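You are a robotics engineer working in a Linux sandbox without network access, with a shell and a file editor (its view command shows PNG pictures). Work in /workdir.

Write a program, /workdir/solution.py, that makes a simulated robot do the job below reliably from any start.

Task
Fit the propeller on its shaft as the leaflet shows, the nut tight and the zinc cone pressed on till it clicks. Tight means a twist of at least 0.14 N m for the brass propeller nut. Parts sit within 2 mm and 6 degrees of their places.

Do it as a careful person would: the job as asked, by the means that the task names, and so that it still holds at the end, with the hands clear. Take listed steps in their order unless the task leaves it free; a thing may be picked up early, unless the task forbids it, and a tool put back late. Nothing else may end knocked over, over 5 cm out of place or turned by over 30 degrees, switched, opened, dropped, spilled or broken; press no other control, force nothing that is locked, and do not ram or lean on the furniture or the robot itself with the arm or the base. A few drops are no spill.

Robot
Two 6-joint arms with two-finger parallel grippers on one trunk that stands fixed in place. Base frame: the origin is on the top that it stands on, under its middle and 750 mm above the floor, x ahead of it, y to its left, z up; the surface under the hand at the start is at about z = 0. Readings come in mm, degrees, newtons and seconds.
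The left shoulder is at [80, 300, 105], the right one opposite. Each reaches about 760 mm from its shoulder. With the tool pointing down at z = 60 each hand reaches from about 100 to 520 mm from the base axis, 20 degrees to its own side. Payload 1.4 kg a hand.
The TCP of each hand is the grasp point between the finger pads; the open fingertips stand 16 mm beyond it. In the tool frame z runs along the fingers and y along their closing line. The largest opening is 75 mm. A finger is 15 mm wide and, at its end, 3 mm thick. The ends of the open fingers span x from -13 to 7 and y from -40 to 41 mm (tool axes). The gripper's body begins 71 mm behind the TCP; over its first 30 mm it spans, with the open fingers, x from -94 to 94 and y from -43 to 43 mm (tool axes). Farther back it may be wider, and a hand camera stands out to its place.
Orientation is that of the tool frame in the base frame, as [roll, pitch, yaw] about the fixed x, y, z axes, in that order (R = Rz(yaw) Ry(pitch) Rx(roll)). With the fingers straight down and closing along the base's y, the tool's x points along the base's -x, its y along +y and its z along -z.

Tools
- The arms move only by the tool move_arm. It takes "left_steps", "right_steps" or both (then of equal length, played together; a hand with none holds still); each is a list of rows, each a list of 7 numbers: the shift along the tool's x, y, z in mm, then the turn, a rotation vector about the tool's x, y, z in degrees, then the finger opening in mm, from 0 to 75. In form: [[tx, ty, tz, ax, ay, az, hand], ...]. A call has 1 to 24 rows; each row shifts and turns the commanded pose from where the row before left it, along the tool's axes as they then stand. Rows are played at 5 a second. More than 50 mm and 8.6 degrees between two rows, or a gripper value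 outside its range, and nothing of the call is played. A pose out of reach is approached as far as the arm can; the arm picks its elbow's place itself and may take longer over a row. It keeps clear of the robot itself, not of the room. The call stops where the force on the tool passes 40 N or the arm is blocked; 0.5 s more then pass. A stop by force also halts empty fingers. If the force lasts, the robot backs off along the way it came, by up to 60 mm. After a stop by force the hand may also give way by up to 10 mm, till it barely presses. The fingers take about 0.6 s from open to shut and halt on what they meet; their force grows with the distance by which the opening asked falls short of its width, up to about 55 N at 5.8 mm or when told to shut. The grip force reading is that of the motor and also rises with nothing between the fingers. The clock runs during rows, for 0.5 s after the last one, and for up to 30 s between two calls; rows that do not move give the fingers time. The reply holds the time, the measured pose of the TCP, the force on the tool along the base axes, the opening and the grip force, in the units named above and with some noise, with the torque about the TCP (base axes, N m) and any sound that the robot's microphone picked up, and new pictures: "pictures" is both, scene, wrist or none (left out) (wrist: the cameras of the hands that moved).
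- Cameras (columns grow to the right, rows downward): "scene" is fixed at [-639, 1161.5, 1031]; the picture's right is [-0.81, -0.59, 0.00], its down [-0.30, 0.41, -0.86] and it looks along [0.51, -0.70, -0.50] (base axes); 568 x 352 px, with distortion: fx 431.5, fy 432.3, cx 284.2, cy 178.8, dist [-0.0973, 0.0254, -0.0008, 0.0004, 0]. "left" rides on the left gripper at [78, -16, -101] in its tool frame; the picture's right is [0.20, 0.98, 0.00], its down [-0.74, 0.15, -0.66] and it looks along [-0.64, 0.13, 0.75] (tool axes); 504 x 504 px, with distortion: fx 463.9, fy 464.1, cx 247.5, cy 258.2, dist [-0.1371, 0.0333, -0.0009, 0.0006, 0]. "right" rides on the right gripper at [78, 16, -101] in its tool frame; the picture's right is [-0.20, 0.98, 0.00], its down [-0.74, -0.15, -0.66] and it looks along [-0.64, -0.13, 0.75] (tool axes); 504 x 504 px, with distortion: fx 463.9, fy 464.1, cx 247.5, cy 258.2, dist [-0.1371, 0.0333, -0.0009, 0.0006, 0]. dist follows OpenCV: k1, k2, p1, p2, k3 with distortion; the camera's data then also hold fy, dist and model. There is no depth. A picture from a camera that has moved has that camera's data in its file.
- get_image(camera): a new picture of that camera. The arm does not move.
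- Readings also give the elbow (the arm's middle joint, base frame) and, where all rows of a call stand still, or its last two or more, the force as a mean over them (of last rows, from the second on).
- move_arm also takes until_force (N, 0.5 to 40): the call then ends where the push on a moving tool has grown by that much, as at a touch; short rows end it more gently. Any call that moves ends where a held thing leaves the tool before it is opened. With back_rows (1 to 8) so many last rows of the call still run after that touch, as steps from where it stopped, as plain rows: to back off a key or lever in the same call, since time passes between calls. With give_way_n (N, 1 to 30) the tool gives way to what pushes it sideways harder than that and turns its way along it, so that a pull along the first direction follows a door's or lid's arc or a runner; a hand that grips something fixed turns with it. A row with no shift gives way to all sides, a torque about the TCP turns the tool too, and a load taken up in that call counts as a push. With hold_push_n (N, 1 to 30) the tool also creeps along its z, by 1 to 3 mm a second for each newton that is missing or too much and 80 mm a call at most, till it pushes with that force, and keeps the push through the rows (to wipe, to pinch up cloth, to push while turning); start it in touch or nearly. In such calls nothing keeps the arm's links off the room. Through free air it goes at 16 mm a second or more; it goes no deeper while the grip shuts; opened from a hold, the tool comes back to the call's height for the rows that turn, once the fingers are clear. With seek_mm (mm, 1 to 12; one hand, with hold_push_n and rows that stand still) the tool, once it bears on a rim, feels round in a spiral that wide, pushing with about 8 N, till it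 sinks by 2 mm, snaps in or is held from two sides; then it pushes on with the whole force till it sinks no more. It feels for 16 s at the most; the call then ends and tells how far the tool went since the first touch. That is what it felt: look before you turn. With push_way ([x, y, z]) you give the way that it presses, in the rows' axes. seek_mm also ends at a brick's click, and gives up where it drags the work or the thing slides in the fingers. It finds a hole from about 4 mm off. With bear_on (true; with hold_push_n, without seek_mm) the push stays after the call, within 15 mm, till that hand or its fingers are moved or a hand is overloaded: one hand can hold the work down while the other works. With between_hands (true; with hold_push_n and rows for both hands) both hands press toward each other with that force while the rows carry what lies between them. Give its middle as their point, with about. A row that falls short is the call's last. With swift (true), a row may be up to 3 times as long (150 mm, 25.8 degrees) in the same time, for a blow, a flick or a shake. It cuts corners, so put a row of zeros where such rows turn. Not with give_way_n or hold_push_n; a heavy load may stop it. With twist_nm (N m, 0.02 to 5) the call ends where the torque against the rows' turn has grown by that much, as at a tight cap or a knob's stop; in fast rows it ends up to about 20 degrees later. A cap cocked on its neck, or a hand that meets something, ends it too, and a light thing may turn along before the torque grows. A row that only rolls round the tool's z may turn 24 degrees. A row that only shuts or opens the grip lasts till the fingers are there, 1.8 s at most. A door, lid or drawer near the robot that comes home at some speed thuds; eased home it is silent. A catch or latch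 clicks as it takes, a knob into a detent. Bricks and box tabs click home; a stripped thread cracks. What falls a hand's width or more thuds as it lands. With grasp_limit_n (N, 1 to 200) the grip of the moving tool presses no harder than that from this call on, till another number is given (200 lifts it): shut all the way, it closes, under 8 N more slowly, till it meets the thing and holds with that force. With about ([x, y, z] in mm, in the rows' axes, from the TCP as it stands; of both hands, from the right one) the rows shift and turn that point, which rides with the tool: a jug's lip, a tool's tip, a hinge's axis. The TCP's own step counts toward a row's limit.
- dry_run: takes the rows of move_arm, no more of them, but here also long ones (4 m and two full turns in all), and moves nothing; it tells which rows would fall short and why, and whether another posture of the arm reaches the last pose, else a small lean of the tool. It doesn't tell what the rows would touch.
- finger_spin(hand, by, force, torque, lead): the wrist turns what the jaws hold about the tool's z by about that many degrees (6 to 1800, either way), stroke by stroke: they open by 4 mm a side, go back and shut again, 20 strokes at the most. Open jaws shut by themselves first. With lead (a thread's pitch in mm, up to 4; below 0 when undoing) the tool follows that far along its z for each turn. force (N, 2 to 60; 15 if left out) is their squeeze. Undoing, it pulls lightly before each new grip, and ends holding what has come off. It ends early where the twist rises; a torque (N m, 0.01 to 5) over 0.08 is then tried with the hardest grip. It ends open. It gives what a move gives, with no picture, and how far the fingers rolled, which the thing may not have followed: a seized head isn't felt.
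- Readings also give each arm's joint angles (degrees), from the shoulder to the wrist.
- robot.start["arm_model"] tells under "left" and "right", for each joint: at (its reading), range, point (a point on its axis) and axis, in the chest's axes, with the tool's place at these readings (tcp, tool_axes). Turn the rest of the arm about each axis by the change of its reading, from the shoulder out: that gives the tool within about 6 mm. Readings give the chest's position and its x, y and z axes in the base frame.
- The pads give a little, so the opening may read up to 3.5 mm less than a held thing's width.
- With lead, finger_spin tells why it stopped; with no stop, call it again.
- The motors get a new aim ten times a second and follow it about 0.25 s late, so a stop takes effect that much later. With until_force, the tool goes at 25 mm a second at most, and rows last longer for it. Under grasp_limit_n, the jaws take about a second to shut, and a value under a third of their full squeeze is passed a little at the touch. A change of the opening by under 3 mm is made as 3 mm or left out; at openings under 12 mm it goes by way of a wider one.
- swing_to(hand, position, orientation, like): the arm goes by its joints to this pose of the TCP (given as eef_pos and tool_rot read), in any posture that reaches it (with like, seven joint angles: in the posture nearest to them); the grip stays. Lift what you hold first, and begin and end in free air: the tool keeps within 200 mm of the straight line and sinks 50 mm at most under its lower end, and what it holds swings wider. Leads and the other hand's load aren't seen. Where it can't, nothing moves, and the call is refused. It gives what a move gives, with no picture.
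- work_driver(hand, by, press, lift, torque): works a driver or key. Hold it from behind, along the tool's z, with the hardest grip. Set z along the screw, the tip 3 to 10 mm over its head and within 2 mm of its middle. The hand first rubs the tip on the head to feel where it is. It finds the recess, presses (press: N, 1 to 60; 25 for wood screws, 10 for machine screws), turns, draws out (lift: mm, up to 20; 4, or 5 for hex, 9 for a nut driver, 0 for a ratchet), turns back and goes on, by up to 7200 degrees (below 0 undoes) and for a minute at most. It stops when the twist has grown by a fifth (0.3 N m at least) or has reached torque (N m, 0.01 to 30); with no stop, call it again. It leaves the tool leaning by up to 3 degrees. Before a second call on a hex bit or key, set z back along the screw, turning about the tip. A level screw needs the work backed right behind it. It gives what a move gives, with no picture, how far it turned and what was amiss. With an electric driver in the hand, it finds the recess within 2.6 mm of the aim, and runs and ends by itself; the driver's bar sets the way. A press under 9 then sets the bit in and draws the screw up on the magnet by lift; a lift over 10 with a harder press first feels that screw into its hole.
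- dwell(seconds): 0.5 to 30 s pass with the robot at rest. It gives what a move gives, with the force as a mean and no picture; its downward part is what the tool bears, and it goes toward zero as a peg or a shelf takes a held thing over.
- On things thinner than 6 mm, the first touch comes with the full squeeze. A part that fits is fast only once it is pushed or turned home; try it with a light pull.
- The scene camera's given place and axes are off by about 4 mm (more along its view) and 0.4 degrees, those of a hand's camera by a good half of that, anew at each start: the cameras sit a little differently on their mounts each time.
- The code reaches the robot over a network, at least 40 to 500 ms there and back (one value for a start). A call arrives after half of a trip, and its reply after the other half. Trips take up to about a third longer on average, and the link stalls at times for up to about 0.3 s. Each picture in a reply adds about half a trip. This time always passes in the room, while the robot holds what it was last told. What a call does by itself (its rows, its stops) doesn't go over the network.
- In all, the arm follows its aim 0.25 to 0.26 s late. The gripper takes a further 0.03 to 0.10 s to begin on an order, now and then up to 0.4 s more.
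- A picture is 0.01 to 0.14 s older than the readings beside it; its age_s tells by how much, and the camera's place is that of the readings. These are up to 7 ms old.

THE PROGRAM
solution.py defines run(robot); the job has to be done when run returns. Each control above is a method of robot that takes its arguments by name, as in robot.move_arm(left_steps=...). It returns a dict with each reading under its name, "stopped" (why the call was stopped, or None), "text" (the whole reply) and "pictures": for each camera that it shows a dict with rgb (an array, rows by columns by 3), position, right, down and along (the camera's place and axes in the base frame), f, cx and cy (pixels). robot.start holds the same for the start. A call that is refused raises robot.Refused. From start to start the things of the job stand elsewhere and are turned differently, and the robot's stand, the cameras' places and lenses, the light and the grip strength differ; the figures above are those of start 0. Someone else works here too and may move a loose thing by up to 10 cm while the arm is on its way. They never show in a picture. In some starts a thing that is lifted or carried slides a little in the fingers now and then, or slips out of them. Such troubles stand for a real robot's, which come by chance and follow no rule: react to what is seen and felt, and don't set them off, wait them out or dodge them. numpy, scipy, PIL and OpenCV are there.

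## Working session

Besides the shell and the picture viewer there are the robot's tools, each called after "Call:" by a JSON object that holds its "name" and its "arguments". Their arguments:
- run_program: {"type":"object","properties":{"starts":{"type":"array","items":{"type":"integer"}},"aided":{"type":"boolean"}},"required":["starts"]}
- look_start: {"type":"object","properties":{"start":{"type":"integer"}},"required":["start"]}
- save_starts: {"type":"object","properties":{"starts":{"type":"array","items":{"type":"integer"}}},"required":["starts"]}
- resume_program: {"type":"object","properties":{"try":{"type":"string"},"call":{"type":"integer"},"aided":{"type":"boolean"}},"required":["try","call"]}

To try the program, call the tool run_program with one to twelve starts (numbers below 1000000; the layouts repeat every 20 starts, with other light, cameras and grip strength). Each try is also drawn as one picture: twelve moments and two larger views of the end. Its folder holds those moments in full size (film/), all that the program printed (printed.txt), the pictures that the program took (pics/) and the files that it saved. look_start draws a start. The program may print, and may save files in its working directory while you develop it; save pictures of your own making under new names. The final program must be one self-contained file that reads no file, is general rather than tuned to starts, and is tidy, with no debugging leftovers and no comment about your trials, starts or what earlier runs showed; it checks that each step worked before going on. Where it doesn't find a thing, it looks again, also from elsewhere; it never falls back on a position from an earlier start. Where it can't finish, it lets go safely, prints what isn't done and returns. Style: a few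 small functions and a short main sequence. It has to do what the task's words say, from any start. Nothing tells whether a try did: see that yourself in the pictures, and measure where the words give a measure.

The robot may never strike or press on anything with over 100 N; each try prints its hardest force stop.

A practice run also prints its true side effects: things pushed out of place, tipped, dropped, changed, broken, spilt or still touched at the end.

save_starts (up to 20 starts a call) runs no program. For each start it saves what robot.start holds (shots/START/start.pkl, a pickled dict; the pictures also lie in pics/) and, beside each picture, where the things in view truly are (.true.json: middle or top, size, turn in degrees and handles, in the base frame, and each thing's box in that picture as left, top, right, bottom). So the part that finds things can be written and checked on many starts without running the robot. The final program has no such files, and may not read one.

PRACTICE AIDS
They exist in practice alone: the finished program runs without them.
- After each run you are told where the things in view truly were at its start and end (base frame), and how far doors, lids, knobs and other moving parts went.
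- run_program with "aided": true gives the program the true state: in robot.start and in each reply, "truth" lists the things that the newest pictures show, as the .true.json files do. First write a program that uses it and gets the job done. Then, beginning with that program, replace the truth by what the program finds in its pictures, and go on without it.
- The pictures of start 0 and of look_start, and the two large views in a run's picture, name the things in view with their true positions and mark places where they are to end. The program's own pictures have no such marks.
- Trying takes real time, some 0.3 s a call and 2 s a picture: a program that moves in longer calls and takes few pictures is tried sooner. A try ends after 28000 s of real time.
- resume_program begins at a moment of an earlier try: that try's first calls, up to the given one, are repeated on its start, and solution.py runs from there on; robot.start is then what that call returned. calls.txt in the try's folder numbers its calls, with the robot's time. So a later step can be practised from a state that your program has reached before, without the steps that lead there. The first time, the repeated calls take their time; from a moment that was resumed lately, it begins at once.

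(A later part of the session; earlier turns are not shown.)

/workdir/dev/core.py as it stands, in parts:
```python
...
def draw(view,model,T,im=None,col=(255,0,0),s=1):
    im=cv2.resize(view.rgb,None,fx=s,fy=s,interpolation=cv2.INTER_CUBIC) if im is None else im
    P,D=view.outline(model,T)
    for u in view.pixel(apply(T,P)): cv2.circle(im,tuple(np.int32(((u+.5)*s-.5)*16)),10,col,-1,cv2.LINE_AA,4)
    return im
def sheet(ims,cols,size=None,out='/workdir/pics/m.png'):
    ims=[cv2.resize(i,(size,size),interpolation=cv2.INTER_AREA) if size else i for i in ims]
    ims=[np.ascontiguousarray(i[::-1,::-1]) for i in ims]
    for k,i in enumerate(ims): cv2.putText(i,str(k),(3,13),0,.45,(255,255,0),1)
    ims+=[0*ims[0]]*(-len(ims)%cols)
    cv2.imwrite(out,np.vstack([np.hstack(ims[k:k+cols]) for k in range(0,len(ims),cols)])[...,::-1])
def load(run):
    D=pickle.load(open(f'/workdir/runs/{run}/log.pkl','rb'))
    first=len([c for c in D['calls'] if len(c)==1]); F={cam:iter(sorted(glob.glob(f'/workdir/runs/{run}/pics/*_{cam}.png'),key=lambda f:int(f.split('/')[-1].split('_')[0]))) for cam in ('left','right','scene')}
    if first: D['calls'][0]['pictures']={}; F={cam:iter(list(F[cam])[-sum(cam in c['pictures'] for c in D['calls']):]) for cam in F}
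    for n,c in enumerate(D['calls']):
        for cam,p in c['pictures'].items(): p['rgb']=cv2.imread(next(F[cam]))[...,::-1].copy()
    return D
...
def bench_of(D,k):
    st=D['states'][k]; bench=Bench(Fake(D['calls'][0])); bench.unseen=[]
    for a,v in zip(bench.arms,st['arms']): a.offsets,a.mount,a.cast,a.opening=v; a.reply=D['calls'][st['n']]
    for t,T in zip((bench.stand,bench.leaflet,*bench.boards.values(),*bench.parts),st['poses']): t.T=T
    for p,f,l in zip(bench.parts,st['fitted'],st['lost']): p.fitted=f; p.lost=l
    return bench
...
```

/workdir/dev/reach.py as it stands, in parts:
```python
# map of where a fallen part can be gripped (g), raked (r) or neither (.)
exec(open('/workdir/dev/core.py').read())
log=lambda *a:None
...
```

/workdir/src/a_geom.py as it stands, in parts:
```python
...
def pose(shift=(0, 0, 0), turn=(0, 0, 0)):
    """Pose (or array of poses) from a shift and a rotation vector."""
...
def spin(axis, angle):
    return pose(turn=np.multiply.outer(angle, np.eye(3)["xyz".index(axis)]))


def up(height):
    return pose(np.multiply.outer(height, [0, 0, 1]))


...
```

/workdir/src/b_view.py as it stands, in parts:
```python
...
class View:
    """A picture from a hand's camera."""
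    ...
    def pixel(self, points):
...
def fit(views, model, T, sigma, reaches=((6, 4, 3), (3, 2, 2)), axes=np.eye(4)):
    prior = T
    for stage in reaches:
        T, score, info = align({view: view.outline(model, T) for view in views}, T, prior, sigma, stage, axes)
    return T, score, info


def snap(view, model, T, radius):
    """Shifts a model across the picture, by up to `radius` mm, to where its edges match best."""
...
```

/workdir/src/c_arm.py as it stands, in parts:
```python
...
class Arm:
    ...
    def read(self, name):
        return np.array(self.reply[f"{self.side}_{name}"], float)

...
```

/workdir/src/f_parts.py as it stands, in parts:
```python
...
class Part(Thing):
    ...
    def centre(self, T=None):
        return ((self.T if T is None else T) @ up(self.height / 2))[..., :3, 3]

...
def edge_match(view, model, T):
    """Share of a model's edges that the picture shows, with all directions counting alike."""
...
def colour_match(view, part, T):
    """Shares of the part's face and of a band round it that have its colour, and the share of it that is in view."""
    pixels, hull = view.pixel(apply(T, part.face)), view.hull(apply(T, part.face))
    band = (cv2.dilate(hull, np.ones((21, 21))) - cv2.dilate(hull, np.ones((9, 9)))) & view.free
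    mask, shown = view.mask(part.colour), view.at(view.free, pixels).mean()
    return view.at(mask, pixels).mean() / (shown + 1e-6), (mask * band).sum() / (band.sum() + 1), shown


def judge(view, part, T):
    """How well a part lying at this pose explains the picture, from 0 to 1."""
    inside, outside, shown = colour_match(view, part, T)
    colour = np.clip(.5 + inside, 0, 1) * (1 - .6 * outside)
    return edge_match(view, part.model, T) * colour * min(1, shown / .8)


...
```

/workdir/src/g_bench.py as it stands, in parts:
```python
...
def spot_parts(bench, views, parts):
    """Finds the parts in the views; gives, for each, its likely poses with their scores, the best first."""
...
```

View /workdir/pics/m.png

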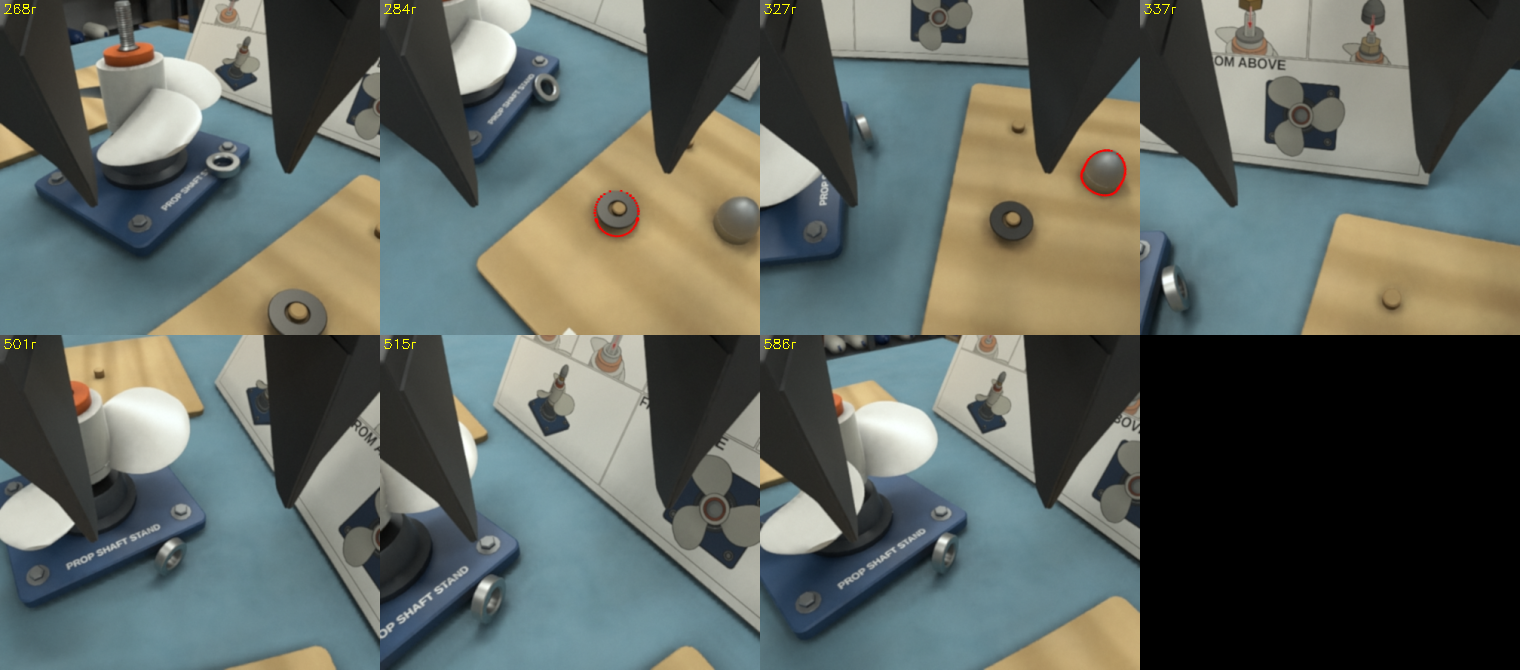

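```bash
cd /workdir && cat > /tmp/t.py <<'E'
exec(open('/workdir/dev/core.py').read())
log=lambda *a:None
D0=load('032_start3'); b=bench_of(D0,3); part=b.parts[3]
D=load('033_start3'); ims=[]
for n in (337,501,515,586):
    c=D['calls'][n]; cam=list(c['pictures'])[0]; arm=getattr(b,cam); arm.reply=c; v=View(c['pictures'][cam],arm)
    f=[(T,s) for T,s in spot_parts(b,[v],[part])[part] if norm(part.centre(T)-[363,-54,12])<25]
    T0=f[0][0]; c0=part.centre(T0)
    G=[fit([v],part.model,snap(v,part.model,pose(c0)@spin('z',a)@spin('y',t)@up(-4),6)[0],(8,8,5,8,8,15))[0] for a in range(0,180,10) for t in (80,90,100)]
    T=max(G,key=lambda U:edge_match(v,part.model,U))
    print(n,'found %.2f'%f[0][1],T0[:3,2],'edge %.2f'%edge_match(v,part.model,T0),'| best edge %.2f'%edge_match(v,part.model,T),T[:3,2],np.array(colour_match(v,part,T)),'judge %.2f'%judge(v,part,T))
    u=v.pixel([c0])[0]; 
    for U in T0,T:
        im=draw(v,part.model,U,s=3); x,y=np.int32(np.clip(u*3,95,1512-95)); ims.append(im[y-95:y+95,x-95:x+95])
sheet(ims,8)
E
python3 /tmp/t.py
```

```text
337 found 0.40 [-0.54  0.84 -0.01] edge 0.43 | best edge 0.43 [-0.54  0.84 -0.01] [0.81 0.09 1.  ] judge 0.41
501 found 0.47 [-0.54  0.84  0.01] edge 0.48 | best edge 0.49 [-0.55  0.84  0.  ] [0.59 0.   1.  ] judge 0.49
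515 found 0.50 [-0.55  0.84 -0.  ] edge 0.50 | best edge 0.50 [-0.55  0.84 -0.  ] [0.62 0.   1.  ] judge 0.50
586 found 0.49 [ 0.54 -0.84  0.  ] edge 0.51 | best edge 0.51 [-0.55  0.84 -0.01] [0.57 0.   1.  ] judge 0.51
```

View /workdir/pics/m.png

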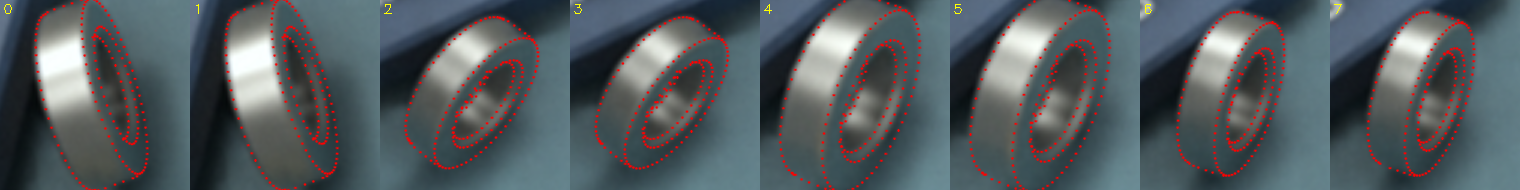

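```bash
cd /workdir && grep 'spacer\|!!' runs/033_start3/log.txt | grep -v 'plan\|^  #' | sed -n '8,40p' | cut -c1-130; python3 dev/see.py 033_start3 329,339,503,517 380
```

```text
   track spacer [ 348.9 -124.6    7.5] tilt 3 score 0.04
   found spacer [360.4 -42.6   8.6] tilt 43 score 0.45
   track spacer [357.5 -44.5  11. ] tilt 45 score 0.52
   examine spacer [359.1 -45.6  11.2] tilt 49 score 0.52 [(0.51, 49), (0.51, 48), (0.51, 48)] true [([353.0, -32.0, 13.0], 44)]
   track spacer [ 432.1 -121.8   20.9] tilt 49 score 0.03
   found spacer [363.2 -52.8  11.9] tilt 89 score 0.33
   track spacer [363.4 -54.1  13.8] tilt 86 score 0.25
   found spacer [365.1 -60.8   8. ] tilt 87 score 0.38
   track spacer [373.6 -38.5  22.8] tilt 91 score 0.09
   found spacer [362.4 -55.2  12.4] tilt 87 score 0.40
   track spacer [361.2 -55.5  13.1] tilt 90 score 0.31
   found spacer [364.3 -53.5  13. ] tilt 91 score 0.40
   track spacer [361.7 -54.9  12.1] tilt 89 score 0.41
   examine spacer [367.2 -54.6  14.7] tilt 89 score 0.42 [(0.26, 87), (0.23, 96), (0.16, 32)] true [([361.0, -39.0, 15.0], 90)]
   found spacer [ 481.4 -123.5    8.9] tilt 27 score 0.34
   found spacer [490.5 202.7  25.3] tilt 91 score 0.34
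   track spacer [490.3 203.7  31.5] tilt 91 score 0.39
   examine spacer [496.7 207.8  31.6] tilt 91 score 0.18 [(0.16, 91), (0.16, 89)] true [([361.0, -39.0, 15.0], 90)]
   found spacer [213.8 308.1  15.4] tilt 87 score 0.36
   found spacer [491.7 200.5  17.6] tilt 89 score 0.51
   track spacer [497.5 200.4  37.6] tilt 88 score 0.19
!! TROUBLE the spacer was not found
   found spacer [ 324.7 -230.7    8.5] tilt 24 score 0.36
   track spacer [ 325.3 -251.7    5.8] tilt 26 score 0.05
   found spacer [209.7 228.2  17.8] tilt 89 score 0.37
   track spacer [208.7 230.5  16.6] tilt 93 score 0.31
   found spacer [207.  298.2  11.9] tilt 26 score 0.33
   examine spacer [210.4 293.8  15.2] tilt 85 score 0.33 [(0.29, 95), (0.28, 81), (0.28, 27)] true [([361.0, -39.0, 15.0], 90)]
   found spacer [210.4 287.7  20.5] tilt 93 score 0.35
   found spacer [485.6 200.9  24. ] tilt 91 score 0.53
   track spacer [487.3 200.9  29.5] tilt 92 score 0.20
   found spacer [372.6 -49.8  11.2] tilt 89 score 0.44
   track spacer [372.5 -45.8  15.9] tilt 93 score 0.24
```

View /workdir/pics/m.png

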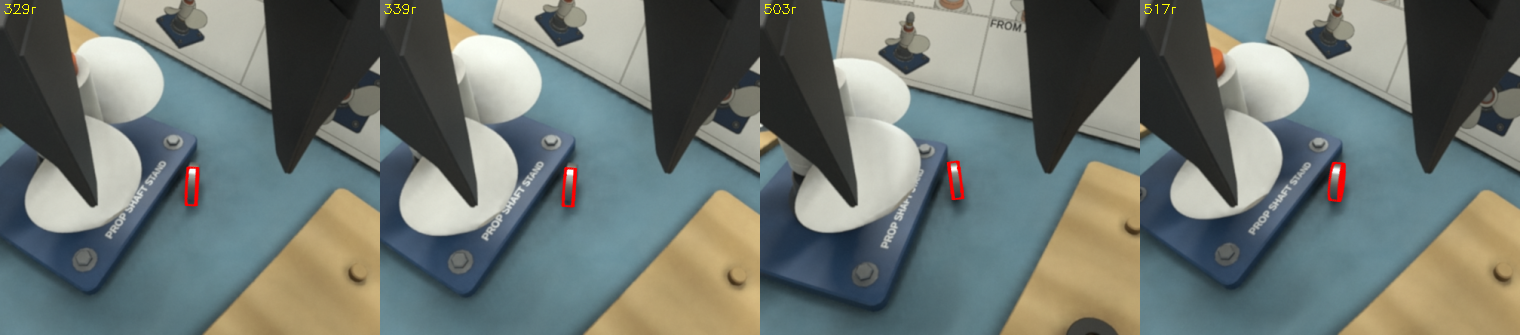

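```bash
cd /workdir; ls; wc -l src/*; cat build.sh final.sh; cat src/h_take.py
```

```text
__pycache__
build.sh
dev
final.sh
pics
runs
shots
solution.py
src
start0
  180 src/a_geom.py
  213 src/b_view.py
  141 src/c_arm.py
   87 src/d_plan.py
   69 src/e_find.py
  120 src/f_parts.py
  165 src/g_bench.py
  255 src/h_take.py
  232 src/i_fit.py
   56 src/j_job.py
 1518 total
#!/bin/bash
# usage: build.sh extra files
cd /workdir; cat src/[a-y]_*.py "$@" > solution.py; python3 -m py_compile solution.py && wc -l solution.py
#!/bin/bash
cd /workdir; cat src/[a-y]_*.py | grep -v '#DEV$' > solution.py; python3 -m py_compile solution.py && wc -l solution.py


# ---------------------------------------------------------------- taking a part

TIP = SHAFT.z[-1]
HOVER = TIP + 14


def update_parts(bench, view, but=None):
    """Checks the loose parts that a view should show, and looks in it for those that are lost."""
    parts = [part for part in bench.loose() if part is not but]
    for part in parts:
        if not part.lost and colour_match(view, part, part.T)[2] > .9:
            track(view, part)
    known = [part for part in bench.loose() if not part.lost]
    for part, poses in spot_parts(bench, [view], [part for part in bench.loose() if part.lost]).items():
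        for T, score in poses[::-1]:
            if score > .33 and all(norm(part.centre(T) - other.centre()) > 20 for other in known):
                log('   found', part.name, part.centre(T), 'tilt %.0f score %.2f' % (tilt_of(T), score))  #DEV
                part.seen_at(T)


def confirm(bench, part, yaw):
    """Has a close look at a part, and a second one from the side unless it plainly stands upright."""
    arm = bench.arms_for(part.centre())[0]
    view = bench.view_of(arm, part.centre(), 240, yaw, 0)
    score = track(view, part, 10)
    update_parts(bench, view, but=part)
    if not part.lost and (score < .6 or tilt_of(part.T) > 9):
        side = np.sign(arm.bearing(bench.boards[arm].T[:3, 3]) - arm.bearing(part.centre()))
        part.lost = examine(view, bench.view_of(arm, part.centre(), 200, yaw - 55 * side, 10), part) < .43
    return not part.lost


def locate(bench, part):
    """Makes sure where a part lies. If it isn't where it was, looks for it all over the table, nearby first."""
    last = bench.boards[bench.right].T[:3, 3] if part.T is None else part.centre()
    by_stand = apply(bench.stand.T @ spin("z", np.arange(0, 360, 72)), [[65, 0, 15]])[:, 0]
    aims = sorted([*by_stand, *grid([160, 310, 460], np.arange(-450, 451, 150), [0])], key=lambda aim: norm(aim - last))
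    yaw = 0
    for aim in [last * [1, 1, 0], *aims]:
        if not part.lost and confirm(bench, part, yaw):
            return
        aim, yaw = aim + RANDOM.uniform(-20, 20, 3) * [1, 1, 0], RANDOM.uniform(-30, 30)
        update_parts(bench, bench.view_of(bench.arms_for(aim)[0], aim, 300, yaw, -5))
    raise Trouble(f"the {part.name} was not found")


def holds(part, pitches):
    """Hand poses in a part's frame, and how poor each is."""
    hexagon = part.period == 60
    yaw, pitch, shallow = grid(np.arange(0, 360, 30 if hexagon else 10), pitches, [0, 2, 4]).T
    hands = up(part.grip + np.where(np.abs(pitch) > 110, -shallow, shallow)) @ tool([0, 0, 0], yaw, pitch) @ pose(-PINCH)
    cost = np.abs(np.abs(pitch) - part.pitch) / 15 + shallow / 2
    by_corners = hexagon & (yaw % 60 == 0)
    return hands, np.where(by_corners & (tilt_of(part.T) < 60), np.inf, cost)


def strain(arm, hands, lift):
    """How awkward it is to reach these poses and to rise from them; infinite where the arm can't."""
    spare = np.minimum(arm.spare(hands), arm.spare(up(lift) @ hands))
    q = np.nan_to_num(arm.joints(hands))
    failures = sum(4 * np.exp(-(norm(q - failed, axis=-1) / 25) ** 2) for failed in arm.failed)
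    return np.where(spare > 2, 5 / np.maximum(spare, 2) + np.abs(q[..., 4:]) @ [1 / 40, 1 / 80] + failures, np.inf)


def crowding(bench, arm, part, hands):
    """How tight it is for the open hand at these poses and above them; infinite where it would touch."""
    others = [thing for thing in bench.things(arm, part) if thing not in bench.supports + [bench.other_hand]]
    q = arm.joints(up([0, 10, 25, 50])[:, None] @ hands)
    gap = room(arm, q, others, part.opening).min(0)
    below = room(arm, q[0], bench.supports, part.opening)
    return np.where((gap > 0) & (below > -1), 6 / (np.maximum(gap, 0) + 2) + np.maximum(1 - below, 0), np.inf)


def cheapest(bench, arm, part, hands, cost, lift, count):
    """Of hand poses with a cost, those that can be used: their indices and whole costs, the cheapest first."""
    cost = np.where(tilt_of(hands) > 115, cost + strain(arm, hands, lift), np.inf)
    kept = np.argsort(cost)[:min(count, np.isfinite(cost).sum())]
    if len(kept):
        cost[kept] += crowding(bench, arm, part, hands[kept])
    return sorted([(k, cost[k]) for k in kept if np.isfinite(cost[k])], key=lambda pair: pair[1])


def seat_for(bench, arm, part, hold):
    """The pose in which a part so held is best put on the shaft, and its cost."""
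    yaws = np.arange(0, 360, 10.)
    if part.name == "sleeve":
        yaws = yaw_of(bench.parts[1].T) + np.arange(0, 360, 90)
    seats, low = pose(bench.stand.T[:3, 3]) @ up(part.seat) @ spin("z", yaws), max(75 - part.seat, 10)
    for k, cost in cheapest(bench, arm, part, up(low) @ seats @ hold, 0 * yaws, HOVER + 5 - part.seat - low, 8):
        return seats[k], cost
    return None, np.inf


def free_spots(bench, arm, part):
    """A few places on an arm's board that are handy and far from other things."""
    places = apply(bench.boards[arm].T, grid(np.arange(-80, 81, 20), np.arange(-70, 71, 20), [9]))
    taken = [apply(thing.T, thing.skin) for thing in [bench.stand, bench.leaflet, bench.boards[arm], *bench.parts]
             if thing.T is not None and thing is not part]
    taken = np.vstack(taken)
    free = norm(places[:, None, :2] - taken[taken[:, 2] > 10, :2], axis=-1).min(1)
    merit, spots = np.minimum(free, 70) - np.abs(norm(places - arm.base, axis=1) - 290) / 8, []
    for place in places[np.argsort(-merit)]:
        if all(norm(place - spot) > 40 for spot in spots):
            spots.append(place)
    return np.array(spots[:3])


def rest_for(bench, arm, part, hold):
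    """The pose in which a part so held is best put down to be taken anew, and its cost."""
    tilts = [*np.linspace(-part.topples, part.topples, 5), *part.lying, *np.negative(part.lying)]
    spot, yaw, tilt = grid(range(3), np.arange(-120, 121, 15), tilts).T
    places = free_spots(bench, arm, part)[spot.astype(int)]
    rests = spin("z", arm.bearing(places[0]) + yaw) @ spin("y", tilt) @ spin("z", -yaw_of(hold))
    rests = pose(places - part.centre(rests) * [1, 1, 0]) @ up(-part.lowest(rests)) @ rests
    cost = spot / 2 + np.where(np.abs(tilt) <= part.topples, np.abs(tilt) / 15, 6 + 5 * np.abs(np.cos(np.radians(yaw))))
    for k, cost in cheapest(bench, arm, part, rests @ hold, cost, 70, 80):
        return rests[k], cost
    return None, np.inf


def choose_hold(bench, arm, part, pitches, goal_for):
    """The best hold on a part as it lies that also serves at a goal; None if there is none."""
    ways, cost = holds(part, pitches)
    gap = clearance(apply(part.T, part.face), 0, bench.supports + [bench.stand])
    hands = up(-gap * (abs(gap) < 12)) @ part.T @ ways
    best, least = None, np.inf
    usable = cheapest(bench, arm, part, hands, cost, 70, 900)
    for k, cost in usable[::len(usable) // 60 + 1]:
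        if cost < least and (cost := cost + goal_for(bench, arm, part, ways[k])[1]) < least:
            best, least = ways[k], cost
    log('   plan', part.name, goal_for.__name__, len(usable), 'cost %.1f' % least, '' if best is None else ('pitch %.0f' % (180 - tilt_of(best)), apply(best, [PINCH])[0] - [0, 0, part.grip], arm.joints(part.T @ best)))  #DEV
    return best


def in_hand(view, part, hold):
    """The hand's pose in the frame of the part that it holds; the part may have slid or tipped in the fingers."""
    hand, fits = view.arm.hand(view.q), []
    for tilt in (0, -8, 8, -16, 16, -28, 28):
        guess = hand @ pose(PINCH) @ spin("y", tilt) @ pose(-PINCH) @ inv(hold)
        for T in (guess, snap(view, part.model, guess, 7)[0]):
            T = fit([view], part.model, T, (3, 1, 3, 3, 6, 6), ((10, 7, 5), (5, 3), (3, 2, 2)), hand)[0]
            fits.append((T, edge_match(view, part.model, T) - .03 * (tilt != 0)))
        if best_of(fits)[1] > .55:
            break
    T, score = best_of(fits)
    log('   in hand', part.name, parts_of(pose(-PINCH) @ inv(hand) @ T @ hold @ pose(PINCH)), 'score %.2f' % score)  #DEV
    note(view, part.model, T)  #DEV
    if score < .25:
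        raise Trouble(f"the {part.name} is not seen in the fingers")
    return inv(T) @ hand


def pick(bench, arm, part, hold):
    """Picks a part up by a hold; gives the hold that came of it."""
    over = part.T @ hold
    bench.go(arm, up(max(85 - over[2, 3], 35)) @ over)
    arm.opening = part.opening
    for height in (35, 12):
        arm.slide(up(height) @ part.T @ hold)
        track(arm.look(), part, 4, least=.28)
        if part.lost:
            raise Trouble(f"the {part.name} is not where it was")
    arm.slide(part.T @ hold, 4, until_force=10)
    if part.thin and (hold @ pose(PINCH))[2, 3] > part.grip + 1:
        arm.sink(4, 1, 3)
    log('   at grasp, miss', (part.T @ hold)[:3, 3] - arm.pose()[:3, 3])  #DEV
    planned, hold = hold, inv(part.T) @ arm.pose()
    bench.held = hold
    if not -4 < arm.fingers(0) - part.width < (5 if part.period == 60 and tilt_of(part.T) > 60 else 1):
        arm.fingers(part.opening)
        arm.failed.append(arm.joints(part.T @ planned))
        raise Trouble(f"the {part.name} was not gripped")
    rise(arm, apply(inv(hold), part.skin), HOVER if bench.on_shaft(part.T) else 70)
    return in_hand(arm.look(), part, hold)


def put_down(bench, arm, part, hold):
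    rest = rest_for(bench, arm, part, hold)[0]
    if rest is None:
        raise Trouble(f"there is no place to put the {part.name} down")
    log('   put down', part.name, part.centre(rest), 'tilt %.0f' % tilt_of(rest))  #DEV
    bench.go(arm, up(65) @ rest @ hold, part, hold)
    arm.slide(up(7) @ rest @ hold, 15)
    arm.sink(12, 1.5, 4)
    arm.fingers(part.opening)
    bench.held = None
    upright = pose(part.centre(rest) * [1, 1, 0] + [0, 0, 9]) @ spin("z", yaw_of(rest))
    part.seen_at(upright if tilt_of(rest) < part.topples + 5 else rest)


def open_ways(bench, arm, part):
    """Shifts by which a part can slide, those to the handiest places first."""
    shifts = apply(spin("z", np.arange(0, 360, 15)), np.outer(np.arange(0, 101, 10), [1, 0, 0]))
    gaps = clearance(apply(up(4) @ part.T, part.skin) + shifts[..., None, :], 0, bench.things(arm, part))
    shifts = shifts[:, 3::2][np.cumprod(gaps > min(gaps[0, 0], 0) - 2, 1)[:, 3::2] > 0]
    from_stand, from_arm = (norm(part.centre() + shifts - place, axis=1) for place in (bench.stand.T[:3, 3], arm.base))
    merit = np.minimum(from_stand, 190) - np.abs(from_arm - 290) / 3 + RANDOM.uniform(0, 8, len(shifts))
    return pose(shifts[np.argsort(-merit)])


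def plan_rake(bench, part):
    """An arm, its hand's pose with the shut fingertips on top of the part, and the shift to draw the part by."""
    rim = unit(part.centre() - bench.stand.T[:3, 3]) * (part.width / 2 - 4) * (part.height < 15 and tilt_of(part.T) < 60)
    top = np.r_[(part.centre() + rim)[:2], apply(part.T, part.face)[:, 2].max()]
    yaw, pitch, roll = grid(np.arange(0, 360, 15), np.arange(0, 61, 7.5), np.arange(0, 360, 30)).T
    for arm in bench.arms_for(top):
        others = [thing for thing in bench.things(arm, part) if thing is not bench.other_hand]
        hands = tool(top, yaw, pitch) @ spin("z", roll) @ up(-16)
        cost = strain(arm, hands, 10) + pitch / 10
        hands = hands[np.argsort(cost)[:np.isfinite(cost).sum()]]
        hands = hands[room(arm, arm.joints(hands), others, 1) > -1][:60]
        for shift in open_ways(bench, arm, part) if len(hands) else []:
            usable = hands
            for stage in shift, up(60) @ shift, up(4) @ pose(shift[:3, 3] / 2):
                usable = usable[arm.spare(stage @ usable) > 2]
                usable = usable[room(arm, arm.joints(stage @ usable), others, 1) > -1]
            if len(usable):
                return arm, usable[0], shift
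    raise Trouble(f"the {part.name} can't be reached")


def rake(bench, part):
    """Draws a part that can't be gripped where it lies into the open."""
    arm, hand, shift = plan_rake(bench, part)
    log('   rake', arm.side, part.centre(), shift[:3, 3], 'pitch %.0f' % (180 - tilt_of(hand)), arm.joints(hand))  #DEV
    arm.fingers(0)
    bench.go(arm, up(60) @ shift @ hand)
    arm.slide(up(10) @ shift @ hand)
    arm.slide(up(5) @ hand, 10, until_force=12)
    arm.sink(20, 1.5, 4)
    arm.slide(shift @ arm.pose(), 5, hold_push_n=5, push_way=(-arm.pose()[2, :3]).tolist())
    part.T = shift @ part.T
    rise(arm)


def fetch(bench, part):
    """Takes a part so that it can be put on the shaft, if need be by putting it down better first."""
    for _ in range(6):
        for other in [other for other in bench.loose() if other.lost and other is not part] + [part]:
            locate(bench, other)
        choices = [(seat_for, np.arange(20, part.steepest + 1, 5)), (rest_for, np.arange(-175, 181, 5))]
        for (goal_for, pitches), arm in product(choices, bench.arms_for(part.centre())):
            hold = choose_hold(bench, arm, part, pitches, goal_for)
            if hold is not None:
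                break
        else:
            rake(bench, part)
            continue
        hold = bench.held = pick(bench, arm, part, hold)
        if 12 < 180 - tilt_of(hold) < part.steepest + 7 and seat_for(bench, arm, part, hold)[0] is not None:
            return arm, hold
        put_down(bench, arm, part, hold)
    raise Trouble(f"the {part.name} could not be taken well")
```

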